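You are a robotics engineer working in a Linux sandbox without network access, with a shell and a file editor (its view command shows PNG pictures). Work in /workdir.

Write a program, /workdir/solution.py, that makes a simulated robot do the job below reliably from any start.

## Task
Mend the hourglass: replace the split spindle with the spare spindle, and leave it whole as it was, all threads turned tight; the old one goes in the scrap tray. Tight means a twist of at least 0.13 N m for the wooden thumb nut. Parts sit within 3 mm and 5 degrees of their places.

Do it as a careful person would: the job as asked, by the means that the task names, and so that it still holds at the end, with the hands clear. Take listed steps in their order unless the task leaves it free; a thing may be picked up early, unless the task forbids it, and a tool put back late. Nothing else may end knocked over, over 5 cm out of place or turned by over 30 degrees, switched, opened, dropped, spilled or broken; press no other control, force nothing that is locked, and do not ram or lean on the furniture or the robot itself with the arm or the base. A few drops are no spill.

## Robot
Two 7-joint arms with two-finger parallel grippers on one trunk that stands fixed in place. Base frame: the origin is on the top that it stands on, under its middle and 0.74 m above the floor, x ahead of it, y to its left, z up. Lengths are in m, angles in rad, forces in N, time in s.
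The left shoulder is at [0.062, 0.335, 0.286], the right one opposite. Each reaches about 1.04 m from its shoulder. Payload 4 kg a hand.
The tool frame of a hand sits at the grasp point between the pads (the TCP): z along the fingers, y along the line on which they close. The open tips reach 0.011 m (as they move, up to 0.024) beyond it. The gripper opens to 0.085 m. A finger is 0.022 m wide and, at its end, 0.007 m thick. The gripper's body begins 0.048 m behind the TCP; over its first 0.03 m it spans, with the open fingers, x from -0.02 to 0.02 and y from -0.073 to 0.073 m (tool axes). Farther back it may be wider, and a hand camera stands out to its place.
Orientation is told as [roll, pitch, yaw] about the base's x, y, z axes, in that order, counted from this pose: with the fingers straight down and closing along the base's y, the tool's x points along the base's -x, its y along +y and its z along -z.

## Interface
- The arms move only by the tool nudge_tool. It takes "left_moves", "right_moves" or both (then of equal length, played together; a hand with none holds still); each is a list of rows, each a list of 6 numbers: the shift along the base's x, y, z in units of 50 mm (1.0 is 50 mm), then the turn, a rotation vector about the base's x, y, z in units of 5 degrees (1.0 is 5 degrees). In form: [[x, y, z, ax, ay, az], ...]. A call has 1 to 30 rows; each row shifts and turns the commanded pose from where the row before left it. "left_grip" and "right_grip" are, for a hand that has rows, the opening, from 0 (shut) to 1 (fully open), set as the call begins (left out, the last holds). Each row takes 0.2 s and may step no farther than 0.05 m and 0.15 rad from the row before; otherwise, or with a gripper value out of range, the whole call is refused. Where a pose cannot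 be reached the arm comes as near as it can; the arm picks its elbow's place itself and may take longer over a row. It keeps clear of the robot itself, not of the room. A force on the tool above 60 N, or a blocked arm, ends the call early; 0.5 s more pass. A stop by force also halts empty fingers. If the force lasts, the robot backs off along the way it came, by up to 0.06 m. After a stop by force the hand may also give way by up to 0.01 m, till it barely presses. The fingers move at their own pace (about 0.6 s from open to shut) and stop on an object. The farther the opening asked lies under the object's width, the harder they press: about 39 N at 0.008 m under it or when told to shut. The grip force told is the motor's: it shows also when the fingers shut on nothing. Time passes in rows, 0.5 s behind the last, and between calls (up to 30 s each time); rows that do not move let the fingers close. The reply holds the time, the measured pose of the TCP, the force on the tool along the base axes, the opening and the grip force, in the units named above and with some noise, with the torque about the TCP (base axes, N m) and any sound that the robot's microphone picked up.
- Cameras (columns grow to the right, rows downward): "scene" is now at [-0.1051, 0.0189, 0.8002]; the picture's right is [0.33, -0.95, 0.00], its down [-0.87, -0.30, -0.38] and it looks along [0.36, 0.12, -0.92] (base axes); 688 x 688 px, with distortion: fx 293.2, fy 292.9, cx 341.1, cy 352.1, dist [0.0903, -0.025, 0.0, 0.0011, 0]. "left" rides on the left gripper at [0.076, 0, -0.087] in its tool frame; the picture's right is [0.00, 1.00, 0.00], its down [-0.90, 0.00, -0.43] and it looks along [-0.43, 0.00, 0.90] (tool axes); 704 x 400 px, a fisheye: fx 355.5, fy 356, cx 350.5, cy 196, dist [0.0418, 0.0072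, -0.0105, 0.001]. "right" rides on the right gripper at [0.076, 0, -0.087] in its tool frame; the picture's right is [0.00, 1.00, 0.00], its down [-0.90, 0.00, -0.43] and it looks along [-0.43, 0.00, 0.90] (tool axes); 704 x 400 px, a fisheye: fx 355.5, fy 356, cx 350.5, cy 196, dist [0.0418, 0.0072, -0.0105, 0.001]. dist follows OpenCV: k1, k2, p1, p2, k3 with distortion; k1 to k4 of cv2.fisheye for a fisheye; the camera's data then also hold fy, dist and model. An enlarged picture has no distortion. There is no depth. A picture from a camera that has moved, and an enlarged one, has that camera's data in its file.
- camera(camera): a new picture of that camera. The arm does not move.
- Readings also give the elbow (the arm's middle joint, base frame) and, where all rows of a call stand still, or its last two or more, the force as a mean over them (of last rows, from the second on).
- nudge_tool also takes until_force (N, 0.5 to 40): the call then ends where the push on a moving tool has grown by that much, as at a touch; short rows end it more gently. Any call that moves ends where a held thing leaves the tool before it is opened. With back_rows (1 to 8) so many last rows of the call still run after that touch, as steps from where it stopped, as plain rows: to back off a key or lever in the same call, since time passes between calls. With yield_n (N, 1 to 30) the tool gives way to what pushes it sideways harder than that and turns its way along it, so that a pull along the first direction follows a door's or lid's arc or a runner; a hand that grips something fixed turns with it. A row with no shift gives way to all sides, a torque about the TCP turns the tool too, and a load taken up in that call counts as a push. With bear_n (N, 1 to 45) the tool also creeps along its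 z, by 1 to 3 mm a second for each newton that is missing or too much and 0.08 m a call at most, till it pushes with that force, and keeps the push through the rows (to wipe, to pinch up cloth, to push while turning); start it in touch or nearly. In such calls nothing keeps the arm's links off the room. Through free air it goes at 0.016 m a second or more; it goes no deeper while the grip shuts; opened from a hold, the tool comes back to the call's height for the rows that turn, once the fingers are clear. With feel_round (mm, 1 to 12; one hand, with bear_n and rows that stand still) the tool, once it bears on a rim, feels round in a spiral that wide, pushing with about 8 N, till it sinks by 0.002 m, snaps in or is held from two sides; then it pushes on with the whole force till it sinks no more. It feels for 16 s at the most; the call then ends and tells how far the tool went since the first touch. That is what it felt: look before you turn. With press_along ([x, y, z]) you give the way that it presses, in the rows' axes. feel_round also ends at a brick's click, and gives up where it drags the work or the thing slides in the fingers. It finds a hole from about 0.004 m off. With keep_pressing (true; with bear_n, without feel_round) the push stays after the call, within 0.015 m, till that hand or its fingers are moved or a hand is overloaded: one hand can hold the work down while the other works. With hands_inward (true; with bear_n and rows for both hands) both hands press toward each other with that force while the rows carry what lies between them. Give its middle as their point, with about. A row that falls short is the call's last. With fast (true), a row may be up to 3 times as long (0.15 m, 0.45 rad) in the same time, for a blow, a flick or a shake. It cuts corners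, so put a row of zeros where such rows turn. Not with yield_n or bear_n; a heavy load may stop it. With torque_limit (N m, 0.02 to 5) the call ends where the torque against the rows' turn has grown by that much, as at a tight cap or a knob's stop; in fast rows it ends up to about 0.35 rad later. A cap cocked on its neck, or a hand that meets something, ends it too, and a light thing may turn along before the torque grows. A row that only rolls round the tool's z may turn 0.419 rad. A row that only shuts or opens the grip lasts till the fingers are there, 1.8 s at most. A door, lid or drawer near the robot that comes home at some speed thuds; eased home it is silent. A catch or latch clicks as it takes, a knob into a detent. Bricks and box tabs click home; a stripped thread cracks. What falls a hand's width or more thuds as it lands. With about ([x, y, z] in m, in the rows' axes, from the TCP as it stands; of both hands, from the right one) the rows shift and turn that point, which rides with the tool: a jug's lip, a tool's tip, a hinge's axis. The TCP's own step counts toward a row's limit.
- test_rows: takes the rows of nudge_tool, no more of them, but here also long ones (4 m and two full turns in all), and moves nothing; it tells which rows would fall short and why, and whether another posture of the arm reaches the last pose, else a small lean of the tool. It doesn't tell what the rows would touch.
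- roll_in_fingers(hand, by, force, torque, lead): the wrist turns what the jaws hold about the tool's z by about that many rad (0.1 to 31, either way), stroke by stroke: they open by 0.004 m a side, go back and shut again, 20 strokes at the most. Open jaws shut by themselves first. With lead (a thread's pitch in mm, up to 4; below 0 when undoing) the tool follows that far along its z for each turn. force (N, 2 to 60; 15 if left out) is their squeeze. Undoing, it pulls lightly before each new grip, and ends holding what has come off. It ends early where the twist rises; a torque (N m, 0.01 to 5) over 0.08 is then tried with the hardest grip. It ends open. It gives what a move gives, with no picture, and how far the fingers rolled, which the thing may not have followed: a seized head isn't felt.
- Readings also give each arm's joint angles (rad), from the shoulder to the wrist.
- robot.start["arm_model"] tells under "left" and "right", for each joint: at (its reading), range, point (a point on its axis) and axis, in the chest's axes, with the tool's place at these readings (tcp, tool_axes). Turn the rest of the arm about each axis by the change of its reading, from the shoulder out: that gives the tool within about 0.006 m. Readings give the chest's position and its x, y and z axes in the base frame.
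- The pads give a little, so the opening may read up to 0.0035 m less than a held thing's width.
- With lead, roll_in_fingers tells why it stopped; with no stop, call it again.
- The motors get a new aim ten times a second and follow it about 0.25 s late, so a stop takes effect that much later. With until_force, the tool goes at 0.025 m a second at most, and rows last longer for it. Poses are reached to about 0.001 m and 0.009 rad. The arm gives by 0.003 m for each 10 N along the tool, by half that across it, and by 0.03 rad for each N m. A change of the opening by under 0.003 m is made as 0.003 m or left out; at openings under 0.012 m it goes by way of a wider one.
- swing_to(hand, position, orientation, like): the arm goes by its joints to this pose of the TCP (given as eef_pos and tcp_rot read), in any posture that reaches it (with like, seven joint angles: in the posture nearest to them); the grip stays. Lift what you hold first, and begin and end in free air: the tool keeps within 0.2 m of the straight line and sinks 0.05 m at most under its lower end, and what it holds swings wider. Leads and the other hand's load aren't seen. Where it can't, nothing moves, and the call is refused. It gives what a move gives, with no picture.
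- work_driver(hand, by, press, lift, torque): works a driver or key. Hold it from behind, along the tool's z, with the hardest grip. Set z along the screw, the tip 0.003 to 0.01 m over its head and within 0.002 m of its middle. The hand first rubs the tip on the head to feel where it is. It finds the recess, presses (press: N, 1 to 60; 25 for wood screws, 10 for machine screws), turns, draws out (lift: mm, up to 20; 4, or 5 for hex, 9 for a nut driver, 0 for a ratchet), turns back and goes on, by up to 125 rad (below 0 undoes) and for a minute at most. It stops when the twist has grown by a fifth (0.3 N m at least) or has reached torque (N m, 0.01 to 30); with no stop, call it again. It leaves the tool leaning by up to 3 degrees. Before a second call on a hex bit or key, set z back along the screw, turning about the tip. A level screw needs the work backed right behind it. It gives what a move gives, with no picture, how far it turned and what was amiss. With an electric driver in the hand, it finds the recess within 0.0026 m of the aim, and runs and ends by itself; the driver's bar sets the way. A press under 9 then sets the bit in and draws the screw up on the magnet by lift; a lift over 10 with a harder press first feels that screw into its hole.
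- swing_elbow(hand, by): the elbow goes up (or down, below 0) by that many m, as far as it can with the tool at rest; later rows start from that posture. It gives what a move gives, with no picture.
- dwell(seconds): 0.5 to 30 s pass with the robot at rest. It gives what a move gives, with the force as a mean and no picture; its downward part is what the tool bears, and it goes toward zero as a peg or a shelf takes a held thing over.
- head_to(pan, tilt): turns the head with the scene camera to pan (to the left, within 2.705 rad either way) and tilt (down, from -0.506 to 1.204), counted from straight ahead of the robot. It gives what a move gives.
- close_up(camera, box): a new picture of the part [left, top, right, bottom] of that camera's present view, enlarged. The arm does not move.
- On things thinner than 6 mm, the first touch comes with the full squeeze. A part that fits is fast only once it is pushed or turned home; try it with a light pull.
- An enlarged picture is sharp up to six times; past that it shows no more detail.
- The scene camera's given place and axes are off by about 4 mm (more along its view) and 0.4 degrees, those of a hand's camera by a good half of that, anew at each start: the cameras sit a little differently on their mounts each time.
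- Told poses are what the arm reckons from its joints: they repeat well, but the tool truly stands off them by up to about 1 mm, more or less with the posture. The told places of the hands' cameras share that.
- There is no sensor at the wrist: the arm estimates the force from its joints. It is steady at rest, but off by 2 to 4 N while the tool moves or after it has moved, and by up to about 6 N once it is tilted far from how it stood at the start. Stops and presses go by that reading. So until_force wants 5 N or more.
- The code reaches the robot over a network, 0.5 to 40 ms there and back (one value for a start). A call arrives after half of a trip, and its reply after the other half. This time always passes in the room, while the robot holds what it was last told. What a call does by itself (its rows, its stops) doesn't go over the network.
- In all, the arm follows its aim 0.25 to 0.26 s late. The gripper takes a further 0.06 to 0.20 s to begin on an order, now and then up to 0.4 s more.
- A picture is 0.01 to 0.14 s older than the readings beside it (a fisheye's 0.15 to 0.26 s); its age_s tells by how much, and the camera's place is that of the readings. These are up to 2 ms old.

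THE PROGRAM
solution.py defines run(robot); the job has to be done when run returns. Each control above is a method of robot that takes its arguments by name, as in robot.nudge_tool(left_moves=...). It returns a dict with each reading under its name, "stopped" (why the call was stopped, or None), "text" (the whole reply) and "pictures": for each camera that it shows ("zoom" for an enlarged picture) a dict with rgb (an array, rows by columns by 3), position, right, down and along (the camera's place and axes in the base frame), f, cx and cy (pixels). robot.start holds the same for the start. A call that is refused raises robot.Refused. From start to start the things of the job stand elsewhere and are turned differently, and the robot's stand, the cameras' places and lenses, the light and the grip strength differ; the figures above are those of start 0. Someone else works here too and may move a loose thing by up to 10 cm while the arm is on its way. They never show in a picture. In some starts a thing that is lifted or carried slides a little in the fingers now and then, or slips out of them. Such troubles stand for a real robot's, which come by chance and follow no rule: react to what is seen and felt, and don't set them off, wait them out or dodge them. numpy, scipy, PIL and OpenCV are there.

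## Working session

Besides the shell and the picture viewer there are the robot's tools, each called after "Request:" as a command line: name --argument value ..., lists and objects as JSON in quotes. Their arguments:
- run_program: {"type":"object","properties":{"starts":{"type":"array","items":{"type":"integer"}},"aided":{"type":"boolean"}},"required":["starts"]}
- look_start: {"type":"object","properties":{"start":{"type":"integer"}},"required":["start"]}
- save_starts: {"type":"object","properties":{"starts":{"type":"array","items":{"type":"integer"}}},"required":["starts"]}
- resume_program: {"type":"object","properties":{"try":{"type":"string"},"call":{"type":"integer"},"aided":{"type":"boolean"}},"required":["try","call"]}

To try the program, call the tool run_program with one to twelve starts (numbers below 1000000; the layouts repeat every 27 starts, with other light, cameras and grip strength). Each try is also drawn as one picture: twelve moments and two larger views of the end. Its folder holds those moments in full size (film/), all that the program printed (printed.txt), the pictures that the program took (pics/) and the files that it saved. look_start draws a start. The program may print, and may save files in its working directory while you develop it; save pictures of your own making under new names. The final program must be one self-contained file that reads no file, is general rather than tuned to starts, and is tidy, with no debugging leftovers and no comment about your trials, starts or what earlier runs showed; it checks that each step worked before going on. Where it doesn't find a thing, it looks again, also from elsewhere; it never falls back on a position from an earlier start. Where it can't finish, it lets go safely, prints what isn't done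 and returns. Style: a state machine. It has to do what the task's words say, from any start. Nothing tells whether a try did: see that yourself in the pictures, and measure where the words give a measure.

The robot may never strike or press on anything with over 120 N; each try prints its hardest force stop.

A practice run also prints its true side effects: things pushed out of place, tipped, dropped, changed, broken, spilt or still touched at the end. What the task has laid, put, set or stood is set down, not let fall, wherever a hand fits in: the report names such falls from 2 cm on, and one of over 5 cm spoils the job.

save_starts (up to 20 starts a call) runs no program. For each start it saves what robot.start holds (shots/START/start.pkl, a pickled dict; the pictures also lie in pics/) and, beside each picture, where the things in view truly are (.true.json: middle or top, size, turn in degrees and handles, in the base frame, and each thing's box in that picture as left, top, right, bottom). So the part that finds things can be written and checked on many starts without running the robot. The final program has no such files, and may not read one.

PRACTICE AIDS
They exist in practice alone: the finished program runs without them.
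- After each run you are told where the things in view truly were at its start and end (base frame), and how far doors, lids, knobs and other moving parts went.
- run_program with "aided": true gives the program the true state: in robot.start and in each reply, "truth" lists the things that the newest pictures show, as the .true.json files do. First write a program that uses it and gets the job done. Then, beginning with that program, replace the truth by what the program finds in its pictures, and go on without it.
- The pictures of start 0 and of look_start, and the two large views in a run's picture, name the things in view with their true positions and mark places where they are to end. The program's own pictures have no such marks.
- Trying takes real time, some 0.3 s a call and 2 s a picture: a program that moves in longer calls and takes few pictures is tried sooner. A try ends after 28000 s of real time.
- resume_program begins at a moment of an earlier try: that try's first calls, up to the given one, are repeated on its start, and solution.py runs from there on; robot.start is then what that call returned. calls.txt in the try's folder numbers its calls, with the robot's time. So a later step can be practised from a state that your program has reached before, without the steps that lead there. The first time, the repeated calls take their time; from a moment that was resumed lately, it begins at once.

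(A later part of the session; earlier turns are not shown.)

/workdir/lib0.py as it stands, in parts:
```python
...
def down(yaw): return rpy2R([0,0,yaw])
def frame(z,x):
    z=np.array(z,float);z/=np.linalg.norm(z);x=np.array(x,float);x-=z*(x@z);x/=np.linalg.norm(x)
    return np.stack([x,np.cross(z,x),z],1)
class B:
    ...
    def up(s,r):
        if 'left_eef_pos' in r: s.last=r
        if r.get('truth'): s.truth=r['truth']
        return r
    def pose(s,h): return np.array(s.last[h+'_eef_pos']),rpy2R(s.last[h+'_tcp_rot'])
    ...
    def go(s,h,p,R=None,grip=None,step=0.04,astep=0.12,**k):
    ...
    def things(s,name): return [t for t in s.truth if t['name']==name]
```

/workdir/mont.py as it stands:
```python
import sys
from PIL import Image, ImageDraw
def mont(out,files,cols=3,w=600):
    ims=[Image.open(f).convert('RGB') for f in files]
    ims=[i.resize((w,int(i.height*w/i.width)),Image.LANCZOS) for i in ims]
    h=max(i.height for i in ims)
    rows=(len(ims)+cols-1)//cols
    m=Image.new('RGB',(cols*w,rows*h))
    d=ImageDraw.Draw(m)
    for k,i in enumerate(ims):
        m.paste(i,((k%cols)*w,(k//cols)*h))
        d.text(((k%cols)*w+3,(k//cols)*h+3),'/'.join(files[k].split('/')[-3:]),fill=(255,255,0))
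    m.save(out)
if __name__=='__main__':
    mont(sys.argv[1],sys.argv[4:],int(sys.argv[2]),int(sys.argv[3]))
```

View /workdir/pics/m.png

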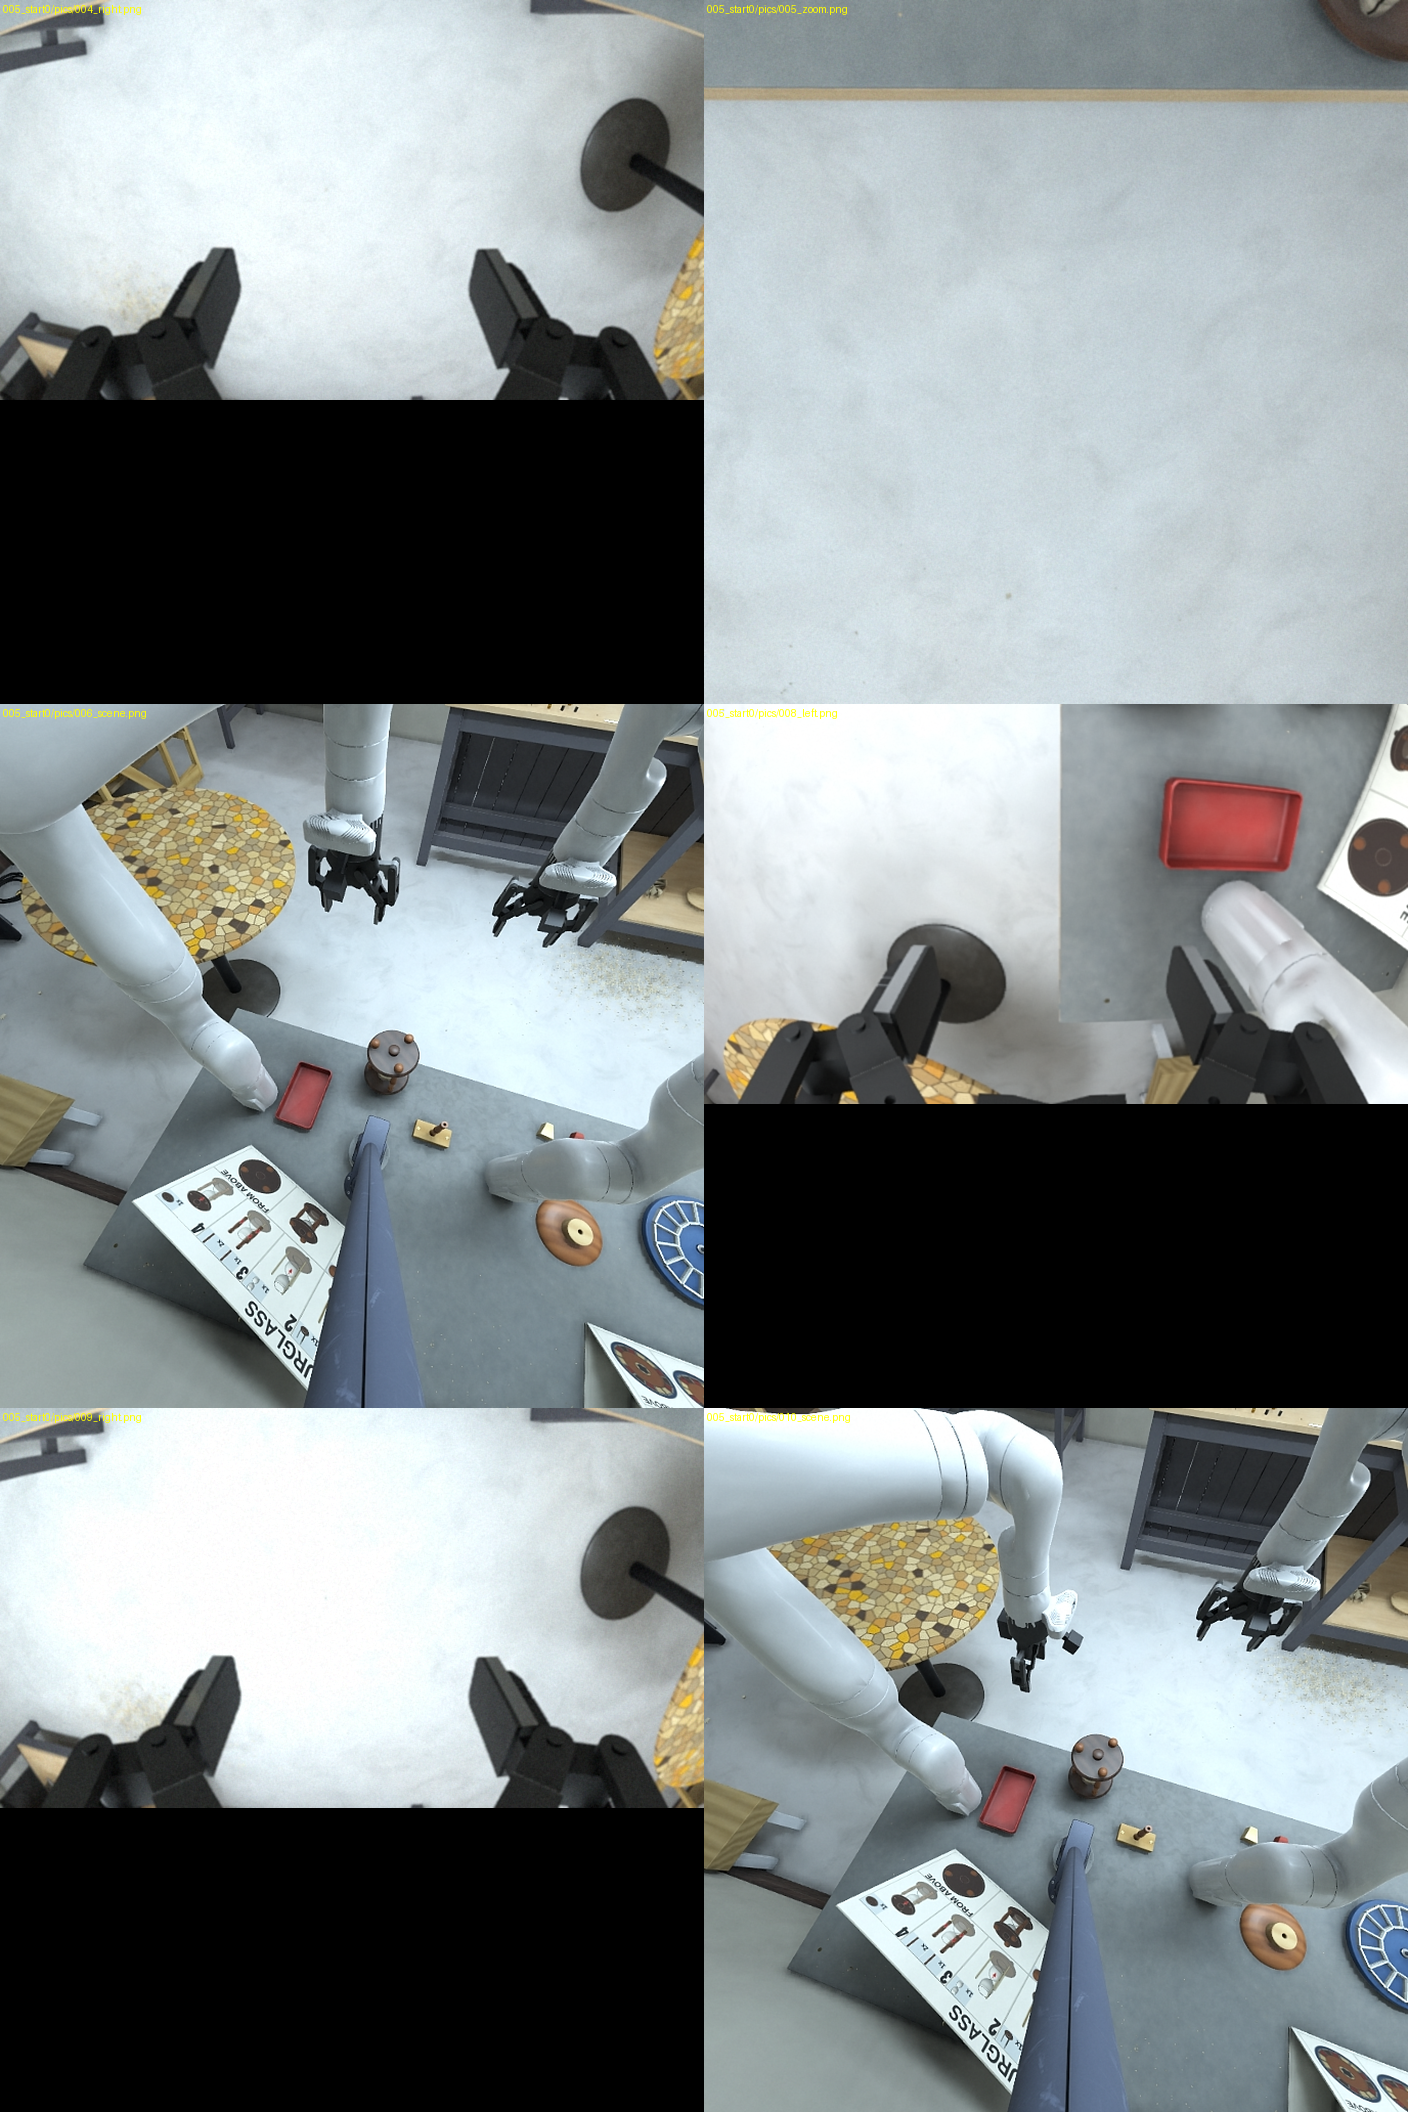

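```bash
cd /workdir; cat > t.py <<'E'
def run(robot):
    b=B(robot)
    b.go('left',[0.30,0.35,0.4],down(0))
    b.go('right',[0.42,-0.1,0.33],down(1.5))
    b.go('right',[0.42,-0.05,0.33],down(2.9))
    R=frame([-1,0.2,-0.9],[1,0,0])
    b.go('right',[0.40,-0.03,0.22],R)
    robot.camera(camera='right')
    b.go('right',[0.38,-0.02,0.12],R)
    robot.camera(camera='right')
    robot.close_up(camera='right',box=[250,0,450,200])
    robot.close_up(camera='right',box=[250,100,450,300])
    b.go('right',[0.45,-0.05,0.33],R)
    R=frame([-1,0.2,-0.9],[1,0,0])
    b.go('left',[0.25,0.1,0.3],down(1.57))
    robot.camera(camera='right')
    b.go('left',[0.25,0.1,0.3],down(0),grip=0.3)
    robot.camera(camera='right')
E
cat lib0.py t.py > solution.py
```

```text
(no output)
```

Request:
run_program --starts '[0]' --aided true

```text
start 0: the program ran to its end; ended at 15 s after 14 calls; force stops 0; side effects: none; picture: runs/006_start0/film.png
truly, at the start (base frame, m): hourglass base middle [0.222, 0.016, 0.086], turned 58.0 degrees; sand glass middle [0.222, 0.016, 0.087], turned 58.0 degrees; cherry spindle middle [0.224, 0.063, 0.087], turned 58.0 degrees; cherry spindle middle [0.18, -0.006, 0.087], turned 58.0 degrees; spare spindle middle [0.102, -0.14, 0.068], turned 90.0 degrees; hourglass top middle [0.222, 0.016, 0.162], turned 58.0 degrees; wooden thumb nut middle [0.224, 0.063, 0.173], turned 58.0 degrees; wooden thumb nut middle [0.18, -0.006, 0.173], turned 58.0 degrees; wooden thumb nut middle [0.262, -0.009, 0.173], turned 58.0 degrees; split spindle middle [0.262, -0.009, 0.087], turned 58.0 degrees; scrap tray top [0.092, 0.21, 0.004], turned 180.0 degrees
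truly, at the end (base frame, m): hourglass base middle [0.222, 0.016, 0.086], turned 58.0 degrees; sand glass middle [0.222, 0.016, 0.087], turned 58.0 degrees; cherry spindle middle [0.224, 0.063, 0.087], turned 58.0 degrees; cherry spindle middle [0.18, -0.006, 0.087], turned 58.0 degrees; spare spindle middle [0.102, -0.14, 0.068], turned 90.0 degrees; hourglass top middle [0.222, 0.016, 0.162], turned 58.0 degrees; wooden thumb nut middle [0.224, 0.063, 0.173], turned 58.0 degrees; wooden thumb nut middle [0.18, -0.006, 0.173], turned 58.0 degrees; wooden thumb nut middle [0.262, -0.009, 0.173], turned 58.0 degrees; split spindle middle [0.262, -0.009, 0.087], turned 58.0 degrees; scrap tray top [0.092, 0.21, 0.004], turned 180.0 degrees; scrap tray middle [0.092, 0.21, 0.015], turned 180.0 degrees
left go [0.3  0.35 0.4 ] err [-0.1  0.7 -0.6] ang 0.26 J [0.557, -0.222, 0.485, 1.731, 0.099, 1.606, 3.065] F [0.5, 2.2, 0.1]
right go [ 0.42 -0.1   0.33] err [ 0.2  0.6 -0.8] ang 0.29 J [-0.087, 1.082, -2.04, 1.429, 1.093, 2.047, 3.06] F [-1.4, 1.3, -0.7]
right go [ 0.42 -0.05  0.33] err [ -1.1 -49.2  -0.9] ang 79.87 J [-0.086, 1.079, -2.039, 1.433, 1.089, 2.046, 3.063] F [1.2, -0.3, 0.1]
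right go [ 0.4  -0.03  0.22] err [ 17.9 -68.4 107.4] ang 106.9 J [-0.089, 1.084, -2.044, 1.44, 1.089, 2.039, 3.067] F [0.0, 1.9, -0.6]
right go [ 0.38 -0.02  0.12] err [ 36.5 -77.6 204.4] ang 105.72 J [-0.086, 1.112, -2.073, 1.454, 1.103, 2.051, 3.061] F [-0.2, 0.6, -0.7]
right go [ 0.45 -0.05  0.33] err [-34.9 -47.1  -5.7] ang 105.3 J [-0.086, 1.11, -2.075, 1.456, 1.101, 2.049, 3.065] F [-0.4, 0.7, 0.4]
left go [0.25 0.1  0.3 ] err [-1.  -0.4  0.2] ang 0.24 J [0.634, 0.007, -0.25, 1.876, 0.005, 1.26, 0.688] F [0.0, 2.5, 0.9]
left go [0.25 0.1  0.3 ] err [ 1.1 -0.2  0.7] ang 0.34 J [0.604, 0.007, -0.267, 1.874, -0.002, 1.26, 2.267] F [0.4, 1.7, -0.7]
```

```bash
cd /workdir; sed -i 's/down(1.5))/down(-1.5))/; s/down(2.9))/down(-2.9))/' t.py; sed -i 's/R=frame(\[-1,0.2,-0.9\],\[1,0,0\])/R=frame([-1,0.3,-1.2],[1,-0.3,0])/' t.py; sed -i 's/down(0))$/down(0.5))/' t.py; cat lib0.py t.py > solution.py
```

```text
(no output)
```

Request:
run_program --starts '[0]' --aided true

```text
start 0: the program ran to its end; ended at 19 s after 14 calls; force stops 0; side effects: none; picture: runs/007_start0/film.png
truly, at the start (base frame, m): hourglass base middle [0.222, 0.016, 0.086], turned 58.0 degrees; sand glass middle [0.222, 0.016, 0.087], turned 58.0 degrees; cherry spindle middle [0.224, 0.063, 0.087], turned 58.0 degrees; cherry spindle middle [0.18, -0.006, 0.087], turned 58.0 degrees; spare spindle middle [0.102, -0.14, 0.068], turned 90.0 degrees; hourglass top middle [0.222, 0.016, 0.162], turned 58.0 degrees; wooden thumb nut middle [0.224, 0.063, 0.173], turned 58.0 degrees; wooden thumb nut middle [0.18, -0.006, 0.173], turned 58.0 degrees; wooden thumb nut middle [0.262, -0.009, 0.173], turned 58.0 degrees; split spindle middle [0.262, -0.009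, 0.087], turned 58.0 degrees; scrap tray top [0.092, 0.21, 0.004], turned 180.0 degrees
truly, at the end (base frame, m): hourglass base middle [0.222, 0.016, 0.086], turned 58.0 degrees; sand glass middle [0.222, 0.016, 0.087], turned 58.0 degrees; cherry spindle middle [0.224, 0.063, 0.087], turned 58.0 degrees; cherry spindle middle [0.18, -0.006, 0.087], turned 58.0 degrees; spare spindle middle [0.102, -0.14, 0.068], turned 90.0 degrees; hourglass top middle [0.222, 0.016, 0.162], turned 58.0 degrees; wooden thumb nut middle [0.224, 0.063, 0.173], turned 58.0 degrees; wooden thumb nut middle [0.18, -0.006, 0.173], turned 58.0 degrees; wooden thumb nut middle [0.262, -0.009, 0.173], turned 58.0 degrees; split spindle middle [0.262, -0.009, 0.087], turned 58.0 degrees; scrap tray top [0.092, 0.21, 0.004], turned 180.0 degrees; scrap tray middle [0.092, 0.21, 0.015], turned 180.0 degrees
left go [0.3  0.35 0.4 ] err [-0.7  0.6 -0.1] ang 0.13 J [0.035, -0.182, 0.096, 1.721, 0.017, 1.6, 2.704] F [0.3, 2.0, -0.9]
right go [ 0.42 -0.1   0.33] err [ 0.4  0.8 -0.5] ang 0.24 J [0.499, 0.29, -0.093, 1.443, 0.026, 1.412, 1.047] F [0.6, 0.1, -0.4]
right go [ 0.42 -0.05  0.33] err [ 0.2 -0.2 -0.4] ang 0.13 J [0.735, 0.349, 0.112, 1.358, -0.037, 1.438, -0.38] F [-1.3, 2.1, 0.9]
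right go [ 0.4  -0.03  0.22] err [ 0.3 -0.3 -0.7] ang 0.16 J [0.492, 0.792, 0.138, 1.203, -0.517, 1.747, -0.588] F [-0.3, 2.8, 0.5]
right go [ 0.38 -0.02  0.12] err [-0.9  0.1  1.1] ang 0.3 J [0.515, 0.887, 0.115, 1.361, -0.531, 1.504, -0.499] F [0.7, 4.7, 2.3]
right go [ 0.45 -0.05  0.33] err [ 0.2 -0.7 -0.3] ang 0.41 J [0.225, 0.866, -0.405, 0.747, -0.25, 2.053, -0.934] F [-1.2, 1.6, -0.6]
left go [0.25 0.1  0.3 ] err [ 0.6 -0.4 -0.9] ang 0.53 J [-0.984, -0.363, -1.414, 1.857, -0.367, 1.365, 1.229] F [-0.9, 1.2, -0.5]
left go [0.25 0.1  0.3 ] err [0.2 0.3 1.7] ang 0.6 J [-1.037, -0.068, -1.784, 1.859, -0.077, 1.265, 2.424] F [-0.2, 0.1, -1.2]
```

```bash
cd /workdir; ls runs/007_start0/pics; python3 mont.py pics/m.png 3 600 $(ls runs/007_start0/pics/*.png | grep -v 000_)
```

```text
000_left.json
000_left.png
000_right.json
000_right.png
000_scene.json
000_scene.png
006_right.json
006_right.png
008_right.json
008_right.png
009_zoom.json
009_zoom.png
010_zoom.json
010_zoom.png
014_right.json
014_right.png
017_right.json
017_right.png
```

View /workdir/pics/m.png

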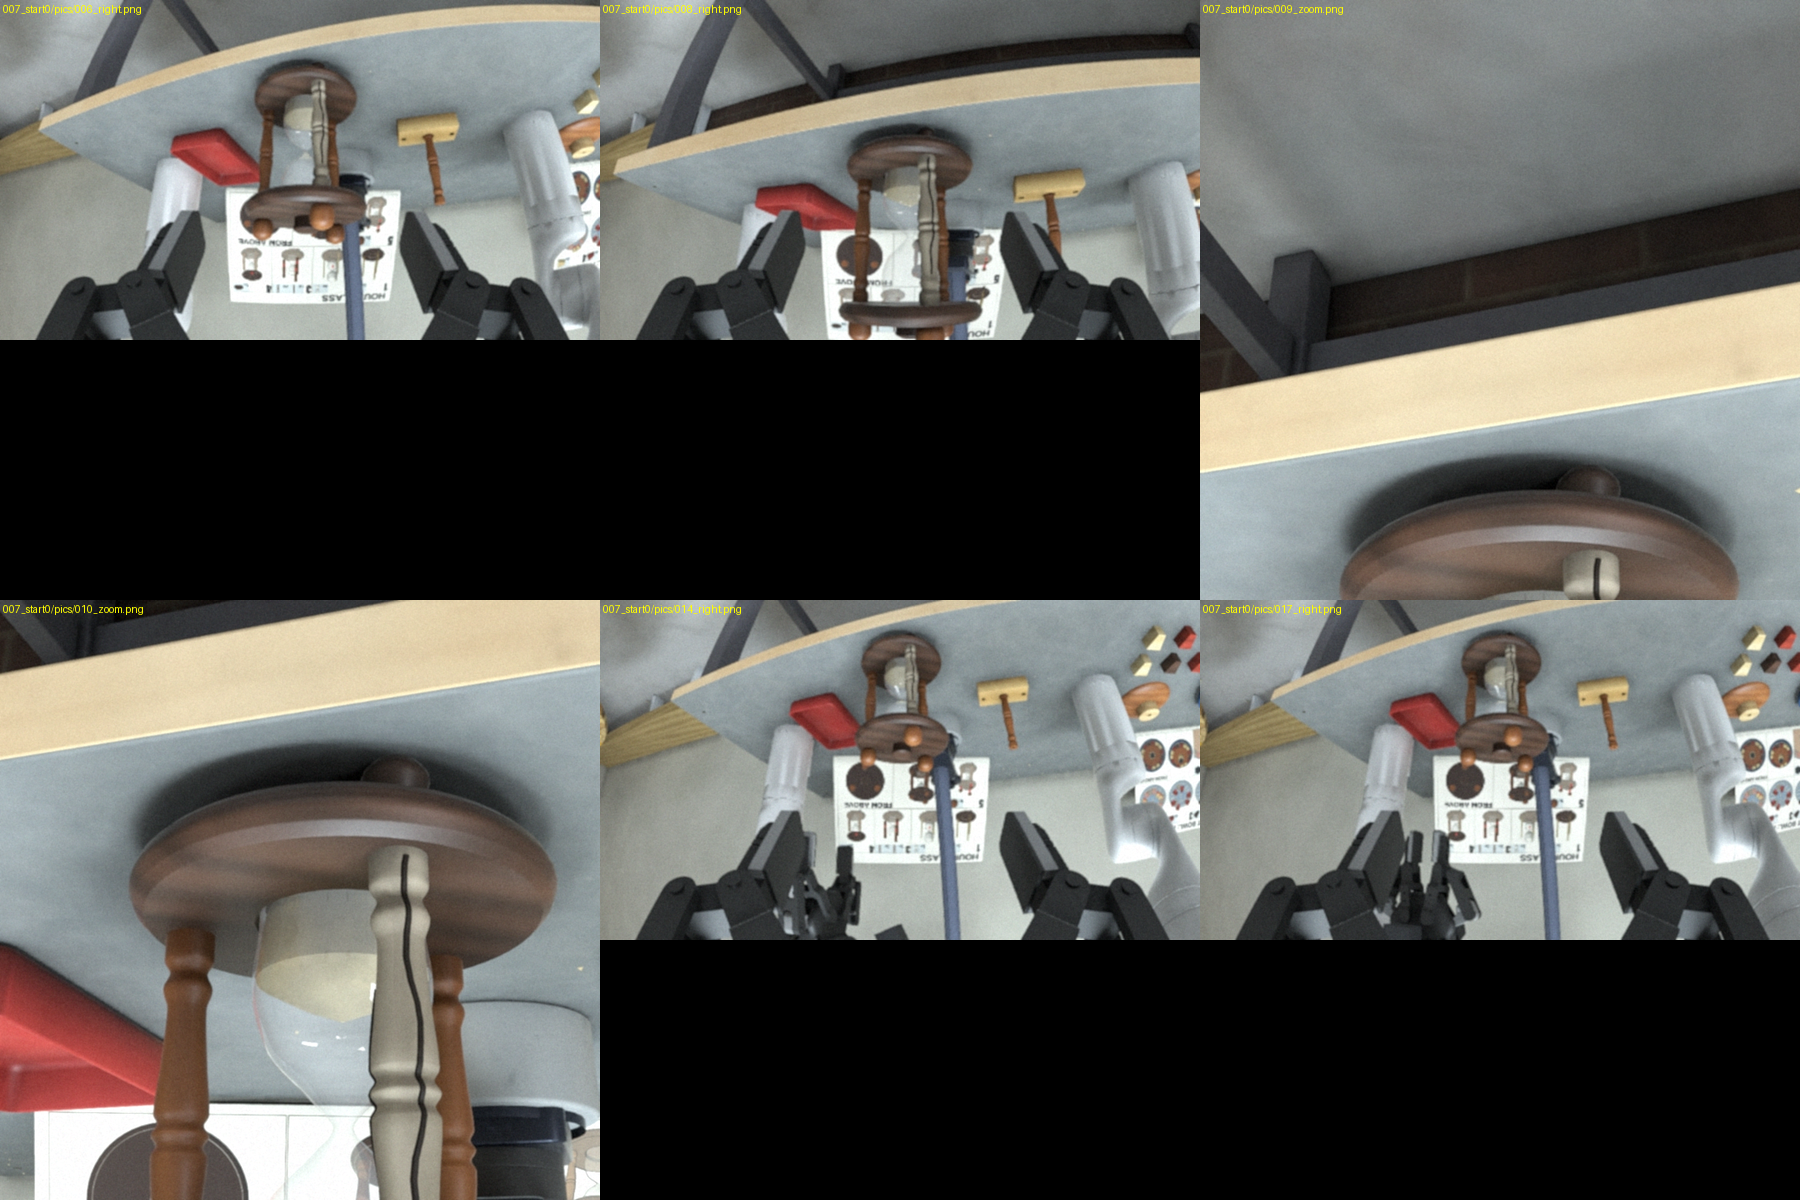

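```bash
cd /workdir; cat > t.py <<'E'
def show(b,h):
    r=b.last
    print('   t',r['time_s'],'pos',r[h+'_eef_pos'],'rot',r[h+'_tcp_rot'],'F',r[h+'_ft_force'],'T',r[h+'_wrist_torque'],'gap',r[h+'_finger_gap'],r[h+'_gripper_force'])
def tr(b):
    b.up(b.r.camera(camera='scene'))
    for t in b.truth:
        if t['name'] in('hourglass base','wooden thumb nut','hourglass top'): print('     ',t['name'],t['centre'],t['yaw'],t['tilt'])
def extra(r): print('  >>',r['stopped'],[l for l in r['text'].split('\n') if not l.startswith(('left','right','chest','head','time'))], [k for k in r if not k.startswith(('left','right','chest','head','time'))])
def run(robot):
    b=B(robot); h='left'
    b.go('right',[0.35,-0.25,0.37],down(0))
    n=np.array([0.224,0.063,0.173])
    b.go(h,n+[0,0,0.1],down(1.5),grip=0.45)
    b.go(h,n+[0,0,0.04],down(1.5))
    robot.camera(camera=h)
    b.go(h,n+[0,0,0.016],down(1.5))
    robot.camera(camera=h); show(b,h)
    for i in range(6):
        r=b.up(robot.roll_in_fingers(hand=h,by=-6.0,force=20,lead=-1.0))
        extra(r); show(b,h); tr(b)
    robot.camera(camera=h)
E
cat lib0.py t.py > solution.py
```

```text
(no output)
```

Request:
run_program --starts '[0]' --aided true

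```text
start 0: the program ran to its end; ended at 211 s after 19 calls; force stops 0; side effects: none; picture: runs/008_start0/film.png
truly, at the start (base frame, m): hourglass base middle [0.222, 0.016, 0.086], turned 58.0 degrees; sand glass middle [0.222, 0.016, 0.087], turned 58.0 degrees; cherry spindle middle [0.224, 0.063, 0.087], turned 58.0 degrees; cherry spindle middle [0.18, -0.006, 0.087], turned 58.0 degrees; spare spindle middle [0.102, -0.14, 0.068], turned 90.0 degrees; hourglass top middle [0.222, 0.016, 0.162], turned 58.0 degrees; wooden thumb nut middle [0.224, 0.063, 0.173], turned 58.0 degrees; wooden thumb nut middle [0.18, -0.006, 0.173], turned 58.0 degrees; wooden thumb nut middle [0.262, -0.009, 0.173], turned 58.0 degrees; split spindle middle [0.262, -0.009, 0.087], turned 58.0 degrees; scrap tray top [0.092, 0.21, 0.004], turned 180.0 degrees
truly, at the end (base frame, m): hourglass base middle [0.223, 0.024, 0.086], turned 65.0 degrees; sand glass middle [0.223, 0.024, 0.087], turned 65.0 degrees; cherry spindle middle [0.219, 0.071, 0.087], turned 65.0 degrees; cherry spindle middle [0.184, -0.003, 0.087], turned 65.0 degrees; spare spindle middle [0.102, -0.14, 0.068], turned 90.0 degrees; hourglass top middle [0.223, 0.024, 0.162], turned 65.0 degrees; wooden thumb nut middle [0.219, 0.071, 0.178], turned -29.0 degrees; wooden thumb nut middle [0.184, -0.003, 0.173], turned 65.0 degrees; wooden thumb nut middle [0.265, 0.004, 0.173], turned 65.0 degrees; split spindle middle [0.265, 0.004, 0.087], turned 65.0 degrees; scrap tray top [0.092, 0.21, 0.004], turned 180.0 degrees; scrap tray middle [0.092, 0.21, 0.015], turned 180.0 degrees; pale segment middle [0.207, -0.41, 0.011], turned 172.0 degrees; pale segment middle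 [0.137, -0.41, 0.011], turned 173.0 degrees
] 60.0 0
  >> None ['fingers rolled: -6.004', 'strokes: 3'] ['stopped', 'text', 'fingers rolled', 'strokes', 'truth', 'pictures']
   t 68.6 pos [0.2198, 0.0675, 0.1936] rot [0.004, 0.0, -2.208] F [0.2, 2.0, 1.1] T [-0.28, 0.11, 0.18] gap 0.0319 0.0
      hourglass base [0.22, 0.02, 0.086] 62.0 0
      hourglass top [0.22, 0.02, 0.162] 62.0 0
      wooden thumb nut [0.219, 0.067, 0.174] 31.0 0
      wooden thumb nut [0.18, -0.004, 0.173] 62.0 0
      wooden thumb nut [0.262, -0.002, 0.173] 62.0 0
  >> None ['fingers rolled: -6.004', 'strokes: 3'] ['stopped', 'text', 'fingers rolled', 'strokes', 'truth', 'pictures']
   t 103.6 pos [0.219, 0.0679, 0.1949] rot [0.002, 0.005, -2.487] F [0.5, 2.3, 1.3] T [-0.42, 0.09, 0.24] gap 0.0319 0.1
      hourglass base [0.221, 0.021, 0.086] 63.0 0
      hourglass top [0.221, 0.021, 0.162] 63.0 0
      wooden thumb nut [0.219, 0.068, 0.175] 18.0 0
      wooden thumb nut [0.182, -0.004, 0.173] 63.0 0
      wooden thumb nut [0.263, 0.0, 0.173] 63.0 0
  >> None ['fingers rolled: -6.004', 'strokes: 3'] ['stopped', 'text', 'fingers rolled', 'strokes', 'truth', 'pictures']
   t 139.2 pos [0.2196, 0.0692, 0.1951] rot [-0.004, 0.002, -2.766] F [1.3, 0.9, 0.9] T [-0.26, 0.21, 0.06] gap 0.0319 0.1
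      hourglass base [0.223, 0.022, 0.086] 65.0 0
      hourglass top [0.223, 0.022, 0.162] 65.0 0
      wooden thumb nut [0.219, 0.069, 0.176] 3.0 0
      wooden thumb nut [0.184, -0.005, 0.173] 65.0 0
      wooden thumb nut [0.265, 0.002, 0.173] 65.0 0
  >> None ['fingers rolled: -6.004', 'strokes: 3'] ['stopped', 'text', 'fingers rolled', 'strokes', 'truth', 'pictures']
   t 174.9 pos [0.2186, 0.0697, 0.1959] rot [-0.009, 0.004, -3.051] F [-0.6, 0.9, 2.4] T [-0.25, -0.16, 0.03] gap 0.0319 0.1
      hourglass base [0.223, 0.023, 0.086] 65.0 0
      hourglass top [0.223, 0.023, 0.162] 65.0 0
      wooden thumb nut [0.219, 0.07, 0.177] -13.0 0
      wooden thumb nut [0.184, -0.004, 0.173] 65.0 0
      wooden thumb nut [0.266, 0.003, 0.173] 65.0 0
  >> None ['fingers rolled: -6.004', 'strokes: 4'] ['stopped', 'text', 'fingers rolled', 'strokes', 'truth', 'pictures']
   t 210.8 pos [0.2188, 0.0702, 0.1967] rot [-0.016, 0.002, 2.951] F [-1.1, 0.9, 0.4] T [-0.39, -0.31, 0.04] gap 0.0319 0.0
      hourglass base [0.223, 0.024, 0.086] 65.0 0
      hourglass top [0.223, 0.024, 0.162] 65.0 0
      wooden thumb nut [0.219, 0.071, 0.178] -29.0 0
      wooden thumb nut [0.184, -0.003, 0.173] 65.0 0
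      wooden thumb nut [0.265, 0.004, 0.173] 65.0 0
```

```bash
cd /workdir; head -22 runs/008_start0/printed.txt | cut -c1-220; cat runs/008_start0/calls.txt | cut -c1-150; python3 mont.py pics/m.png 3 600 $(ls runs/008_start0/pics/*left.png | grep -v 000_)
```

```text
right go [ 0.35 -0.25  0.37] err [ 0.  -0.5  0.1] ang 0.11 J [0.112, -0.026, -0.143, 1.681, -0.007, 1.485, 2.887] F [1.6, 1.4, 1.4]
left go [0.224 0.063 0.273] err [-1.6  0.1  0. ] ang 0.17 J [0.599, 0.077, -0.452, 1.906, 0.038, 1.169, 0.572] F [-0.1, 0.4, 1.3]
left go [0.224 0.063 0.213] err [ 0.8 -0.9 -0.6] ang 0.21 J [0.62, 0.166, -0.454, 2.032, 0.089, 0.967, 0.52] F [-0.5, 0.6, 0.8]
left go [0.224 0.063 0.189] err [-0.4 -0.3  0.8] ang 0.44 J [0.621, 0.199, -0.452, 2.082, 0.105, 0.878, 0.513] F [0.7, 0.9, 0.7]
   t 6.6 pos [0.2236, 0.0627, 0.1898] rot [0.003, 0.005, 1.495] F [0.7, 0.9, 0.7] T [-0.16, 0.1, -0.06] gap 0.0387 0.1
  >> None ['fingers rolled: -6.004', 'strokes: 3'] ['stopped', 'text', 'fingers rolled', 'strokes', 'truth', 'pictures']
   t 33.0 pos [0.2216, 0.0648, 0.1919] rot [0.0, -0.004, -1.925] F [1.2, 2.1, 0.1] T [-0.27, 0.27, 0.03] gap 0.0319 0.1
      hourglass base [0.221, 0.019, 0.086] 60.0 0
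      hourglass top [0.221, 0.019, 0.162] 60.0 0
      wooden thumb nut [0.221, 0.066, 0.174] 43.0 0
      wooden thumb nut [0.181, -0.005, 0.173] 60.0 0
      wooden thumb nut [0.262, -0.004, 0.173] 60.0 0
  >> None ['fingers rolled: -6.004', 'strokes: 3'] ['stopped', 'text', 'fingers rolled', 'strokes', 'truth', 'pictures']
   t 68.6 pos [0.2198, 0.0675, 0.1936] rot [0.004, 0.0, -2.208] F [0.2, 2.0, 1.1] T [-0.28, 0.11, 0.18] gap 0.0319 0.0
      hourglass base [0.22, 0.02, 0.086] 62.0 0
      hourglass top [0.22, 0.02, 0.162] 62.0 0
      wooden thumb nut [0.219, 0.067, 0.174] 31.0 0
      wooden thumb nut [0.18, -0.004, 0.173] 62.0 0
      wooden thumb nut [0.262, -0.002, 0.173] 62.0 0
  >> None ['fingers rolled: -6.004', 'strokes: 3'] ['stopped', 'text', 'fingers rolled', 'strokes', 'truth', 'pictures']
   t 103.6 pos [0.219, 0.0679, 0.1949] rot [0.002, 0.005, -2.487] F [0.5, 2.3, 1.3] T [-0.42, 0.09, 0.24] gap 0.0319 0.1
      hourglass base [0.221, 0.021, 0.086] 63.0 0
1 1.7 s nudge_tool
2 4.9 s nudge_tool
3 5.8 s nudge_tool
4 5.8 s camera
5 6.6 s nudge_tool
6 6.6 s camera
7 33.0 s roll_in_fingers
8 33.0 s camera
9 68.6 s roll_in_fingers
10 68.6 s camera
11 103.6 s roll_in_fingers
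12 103.6 s camera
13 139.2 s roll_in_fingers
14 139.2 s camera
15 174.9 s roll_in_fingers
16 174.9 s camera
17 210.8 s roll_in_fingers
18 210.8 s camera
19 210.8 s camera
```

View /workdir/pics/m.png

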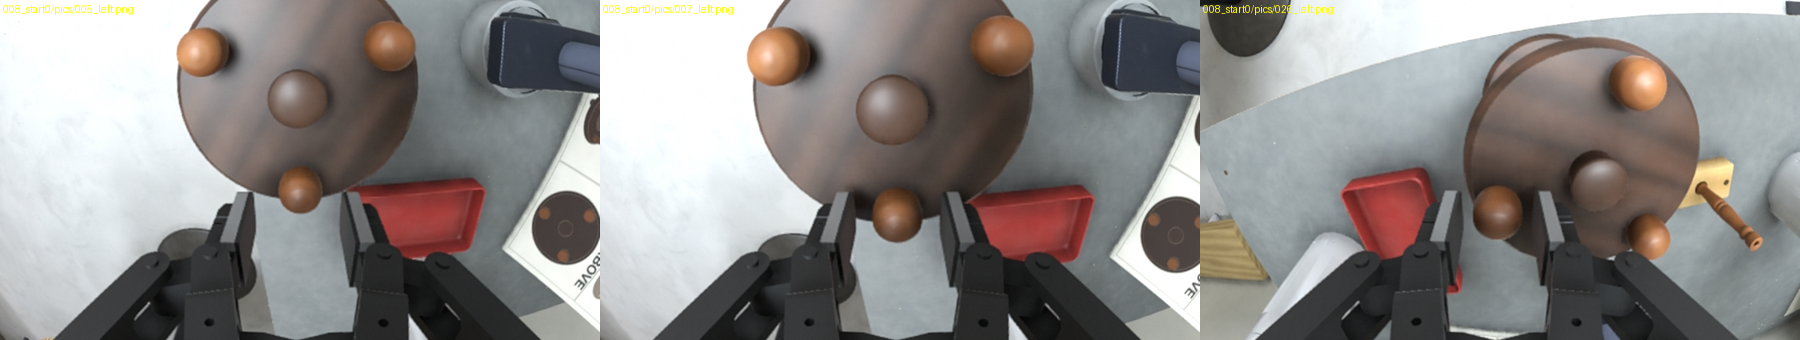

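```bash
cd /workdir; ls -la --time-style=full-iso t.py solution.py runs/008_start0 runs/007_start0 | cut -c30-
```

```text
 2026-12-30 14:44:39.979804300 +0000 solution.py
 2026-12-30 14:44:39.979404384 +0000 t.py



096 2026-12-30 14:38:38.847789068 +0000 .
096 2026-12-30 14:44:49.839804716 +0000 ..
260 1970-01-01 00:00:00.000000000 +0000 calls.txt
096 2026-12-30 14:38:38.839789068 +0000 film
894 1970-01-01 00:00:00.000000000 +0000 film.png
096 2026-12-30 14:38:34.865151844 +0000 pics
039 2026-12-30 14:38:34.021623191 +0000 printed.txt
377 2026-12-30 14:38:20.205631609 +0000 solution.py



096 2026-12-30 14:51:27.335821482 +0000 .
096 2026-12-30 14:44:49.839804716 +0000 ..
387 1970-01-01 00:00:00.000000000 +0000 calls.txt
096 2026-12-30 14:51:27.323821481 +0000 film
874 1970-01-01 00:00:00.000000000 +0000 film.png
096 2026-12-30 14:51:17.183508236 +0000 pics
627 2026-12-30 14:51:16.579821028 +0000 printed.txt
754 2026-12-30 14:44:49.844258830 +0000 solution.py
```

```bash
cd /workdir; cat > t.py <<'E'
import time
def show(b,h,tag=''):
    r=b.last
    n=min(b.things('wooden thumb nut'),key=lambda t:np.linalg.norm(np.array(t['centre'])-r[h+'_eef_pos']))
    s=b.things('hourglass base')[0]
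    print(tag,'t',r['time_s'],'w%.0f'%(time.time()-T0),'p',r[h+'_eef_pos'],'yaw %.1f'%np.degrees(r[h+'_tcp_rot'][2]),'F',r[h+'_ft_force'],'Tz',r[h+'_wrist_torque'][2],'g',r[h+'_finger_gap'],r[h+'_gripper_force'],'| nut',n['centre'],n['yaw'],'base',s['centre'][:2],s['yaw'],s['tilt'],r['stopped'] or '',[l for l in r['text'].split('\n') if not l.startswith(('left','right','chest','head','time'))] or '')
def run(robot):
    global T0; T0=time.time()
    b=B(robot); h='left'
    b.go('right',[0.35,-0.3,0.37],down(0))
    n=np.array(max((t['centre'] for t in b.things('wooden thumb nut')),key=lambda c:c[0]+c[1]))
    b.go(h,n+[0,0,0.06],down(0.3),grip=0.4)
    b.go(h,n+[0,0,0.016],down(0.3),step=0.02)
    b.go(h,n+[0,0,0.016],down(0.3)); show(b,h)
    def nud(rows,**k): b.up(robot.nudge_tool(left_moves=rows,**k))
    Z=[0]*6
    nud([Z,Z,Z],left_grip=0.0); show(b,h,'grip')
    for i in range(8):
        nud([[0,0,0,0,0,0.6],Z,Z]); show(b,h,'undo')
    for i in range(16):
        nud([[0,0,0,0,0,-0.6],Z,Z]); show(b,h,'do')
    nud([Z,Z,Z],left_grip=0.36); show(b,h,'open')
    b.go(h,b.pose(h)[0],down(-0.2))
    nud([Z]+[[0,0,0,0,0,4.7]]*13,left_grip=0.15); show(b,h,'stroke')
    nud([Z]+[[0,0,0,0,0,-4.7]]*13,left_grip=0.36); show(b,h,'back')
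    nud([Z]+[[0,0,0,0,0,4.7]]*13,left_grip=0.15,fast=True); show(b,h,'fstroke')
    nud([Z]+[[0,0,0,0,0,-4.7]]*13,left_grip=0.36,fast=True); show(b,h,'fback')
    try:
        nud([Z]+[[0,0,0,0,0,12]]*5,left_grip=0.15,fast=True); show(b,h,'ffstroke')
    except robot.Refused as e: print(e)
E
cat lib0.py t.py > solution.py
```

```text
(no output)
```

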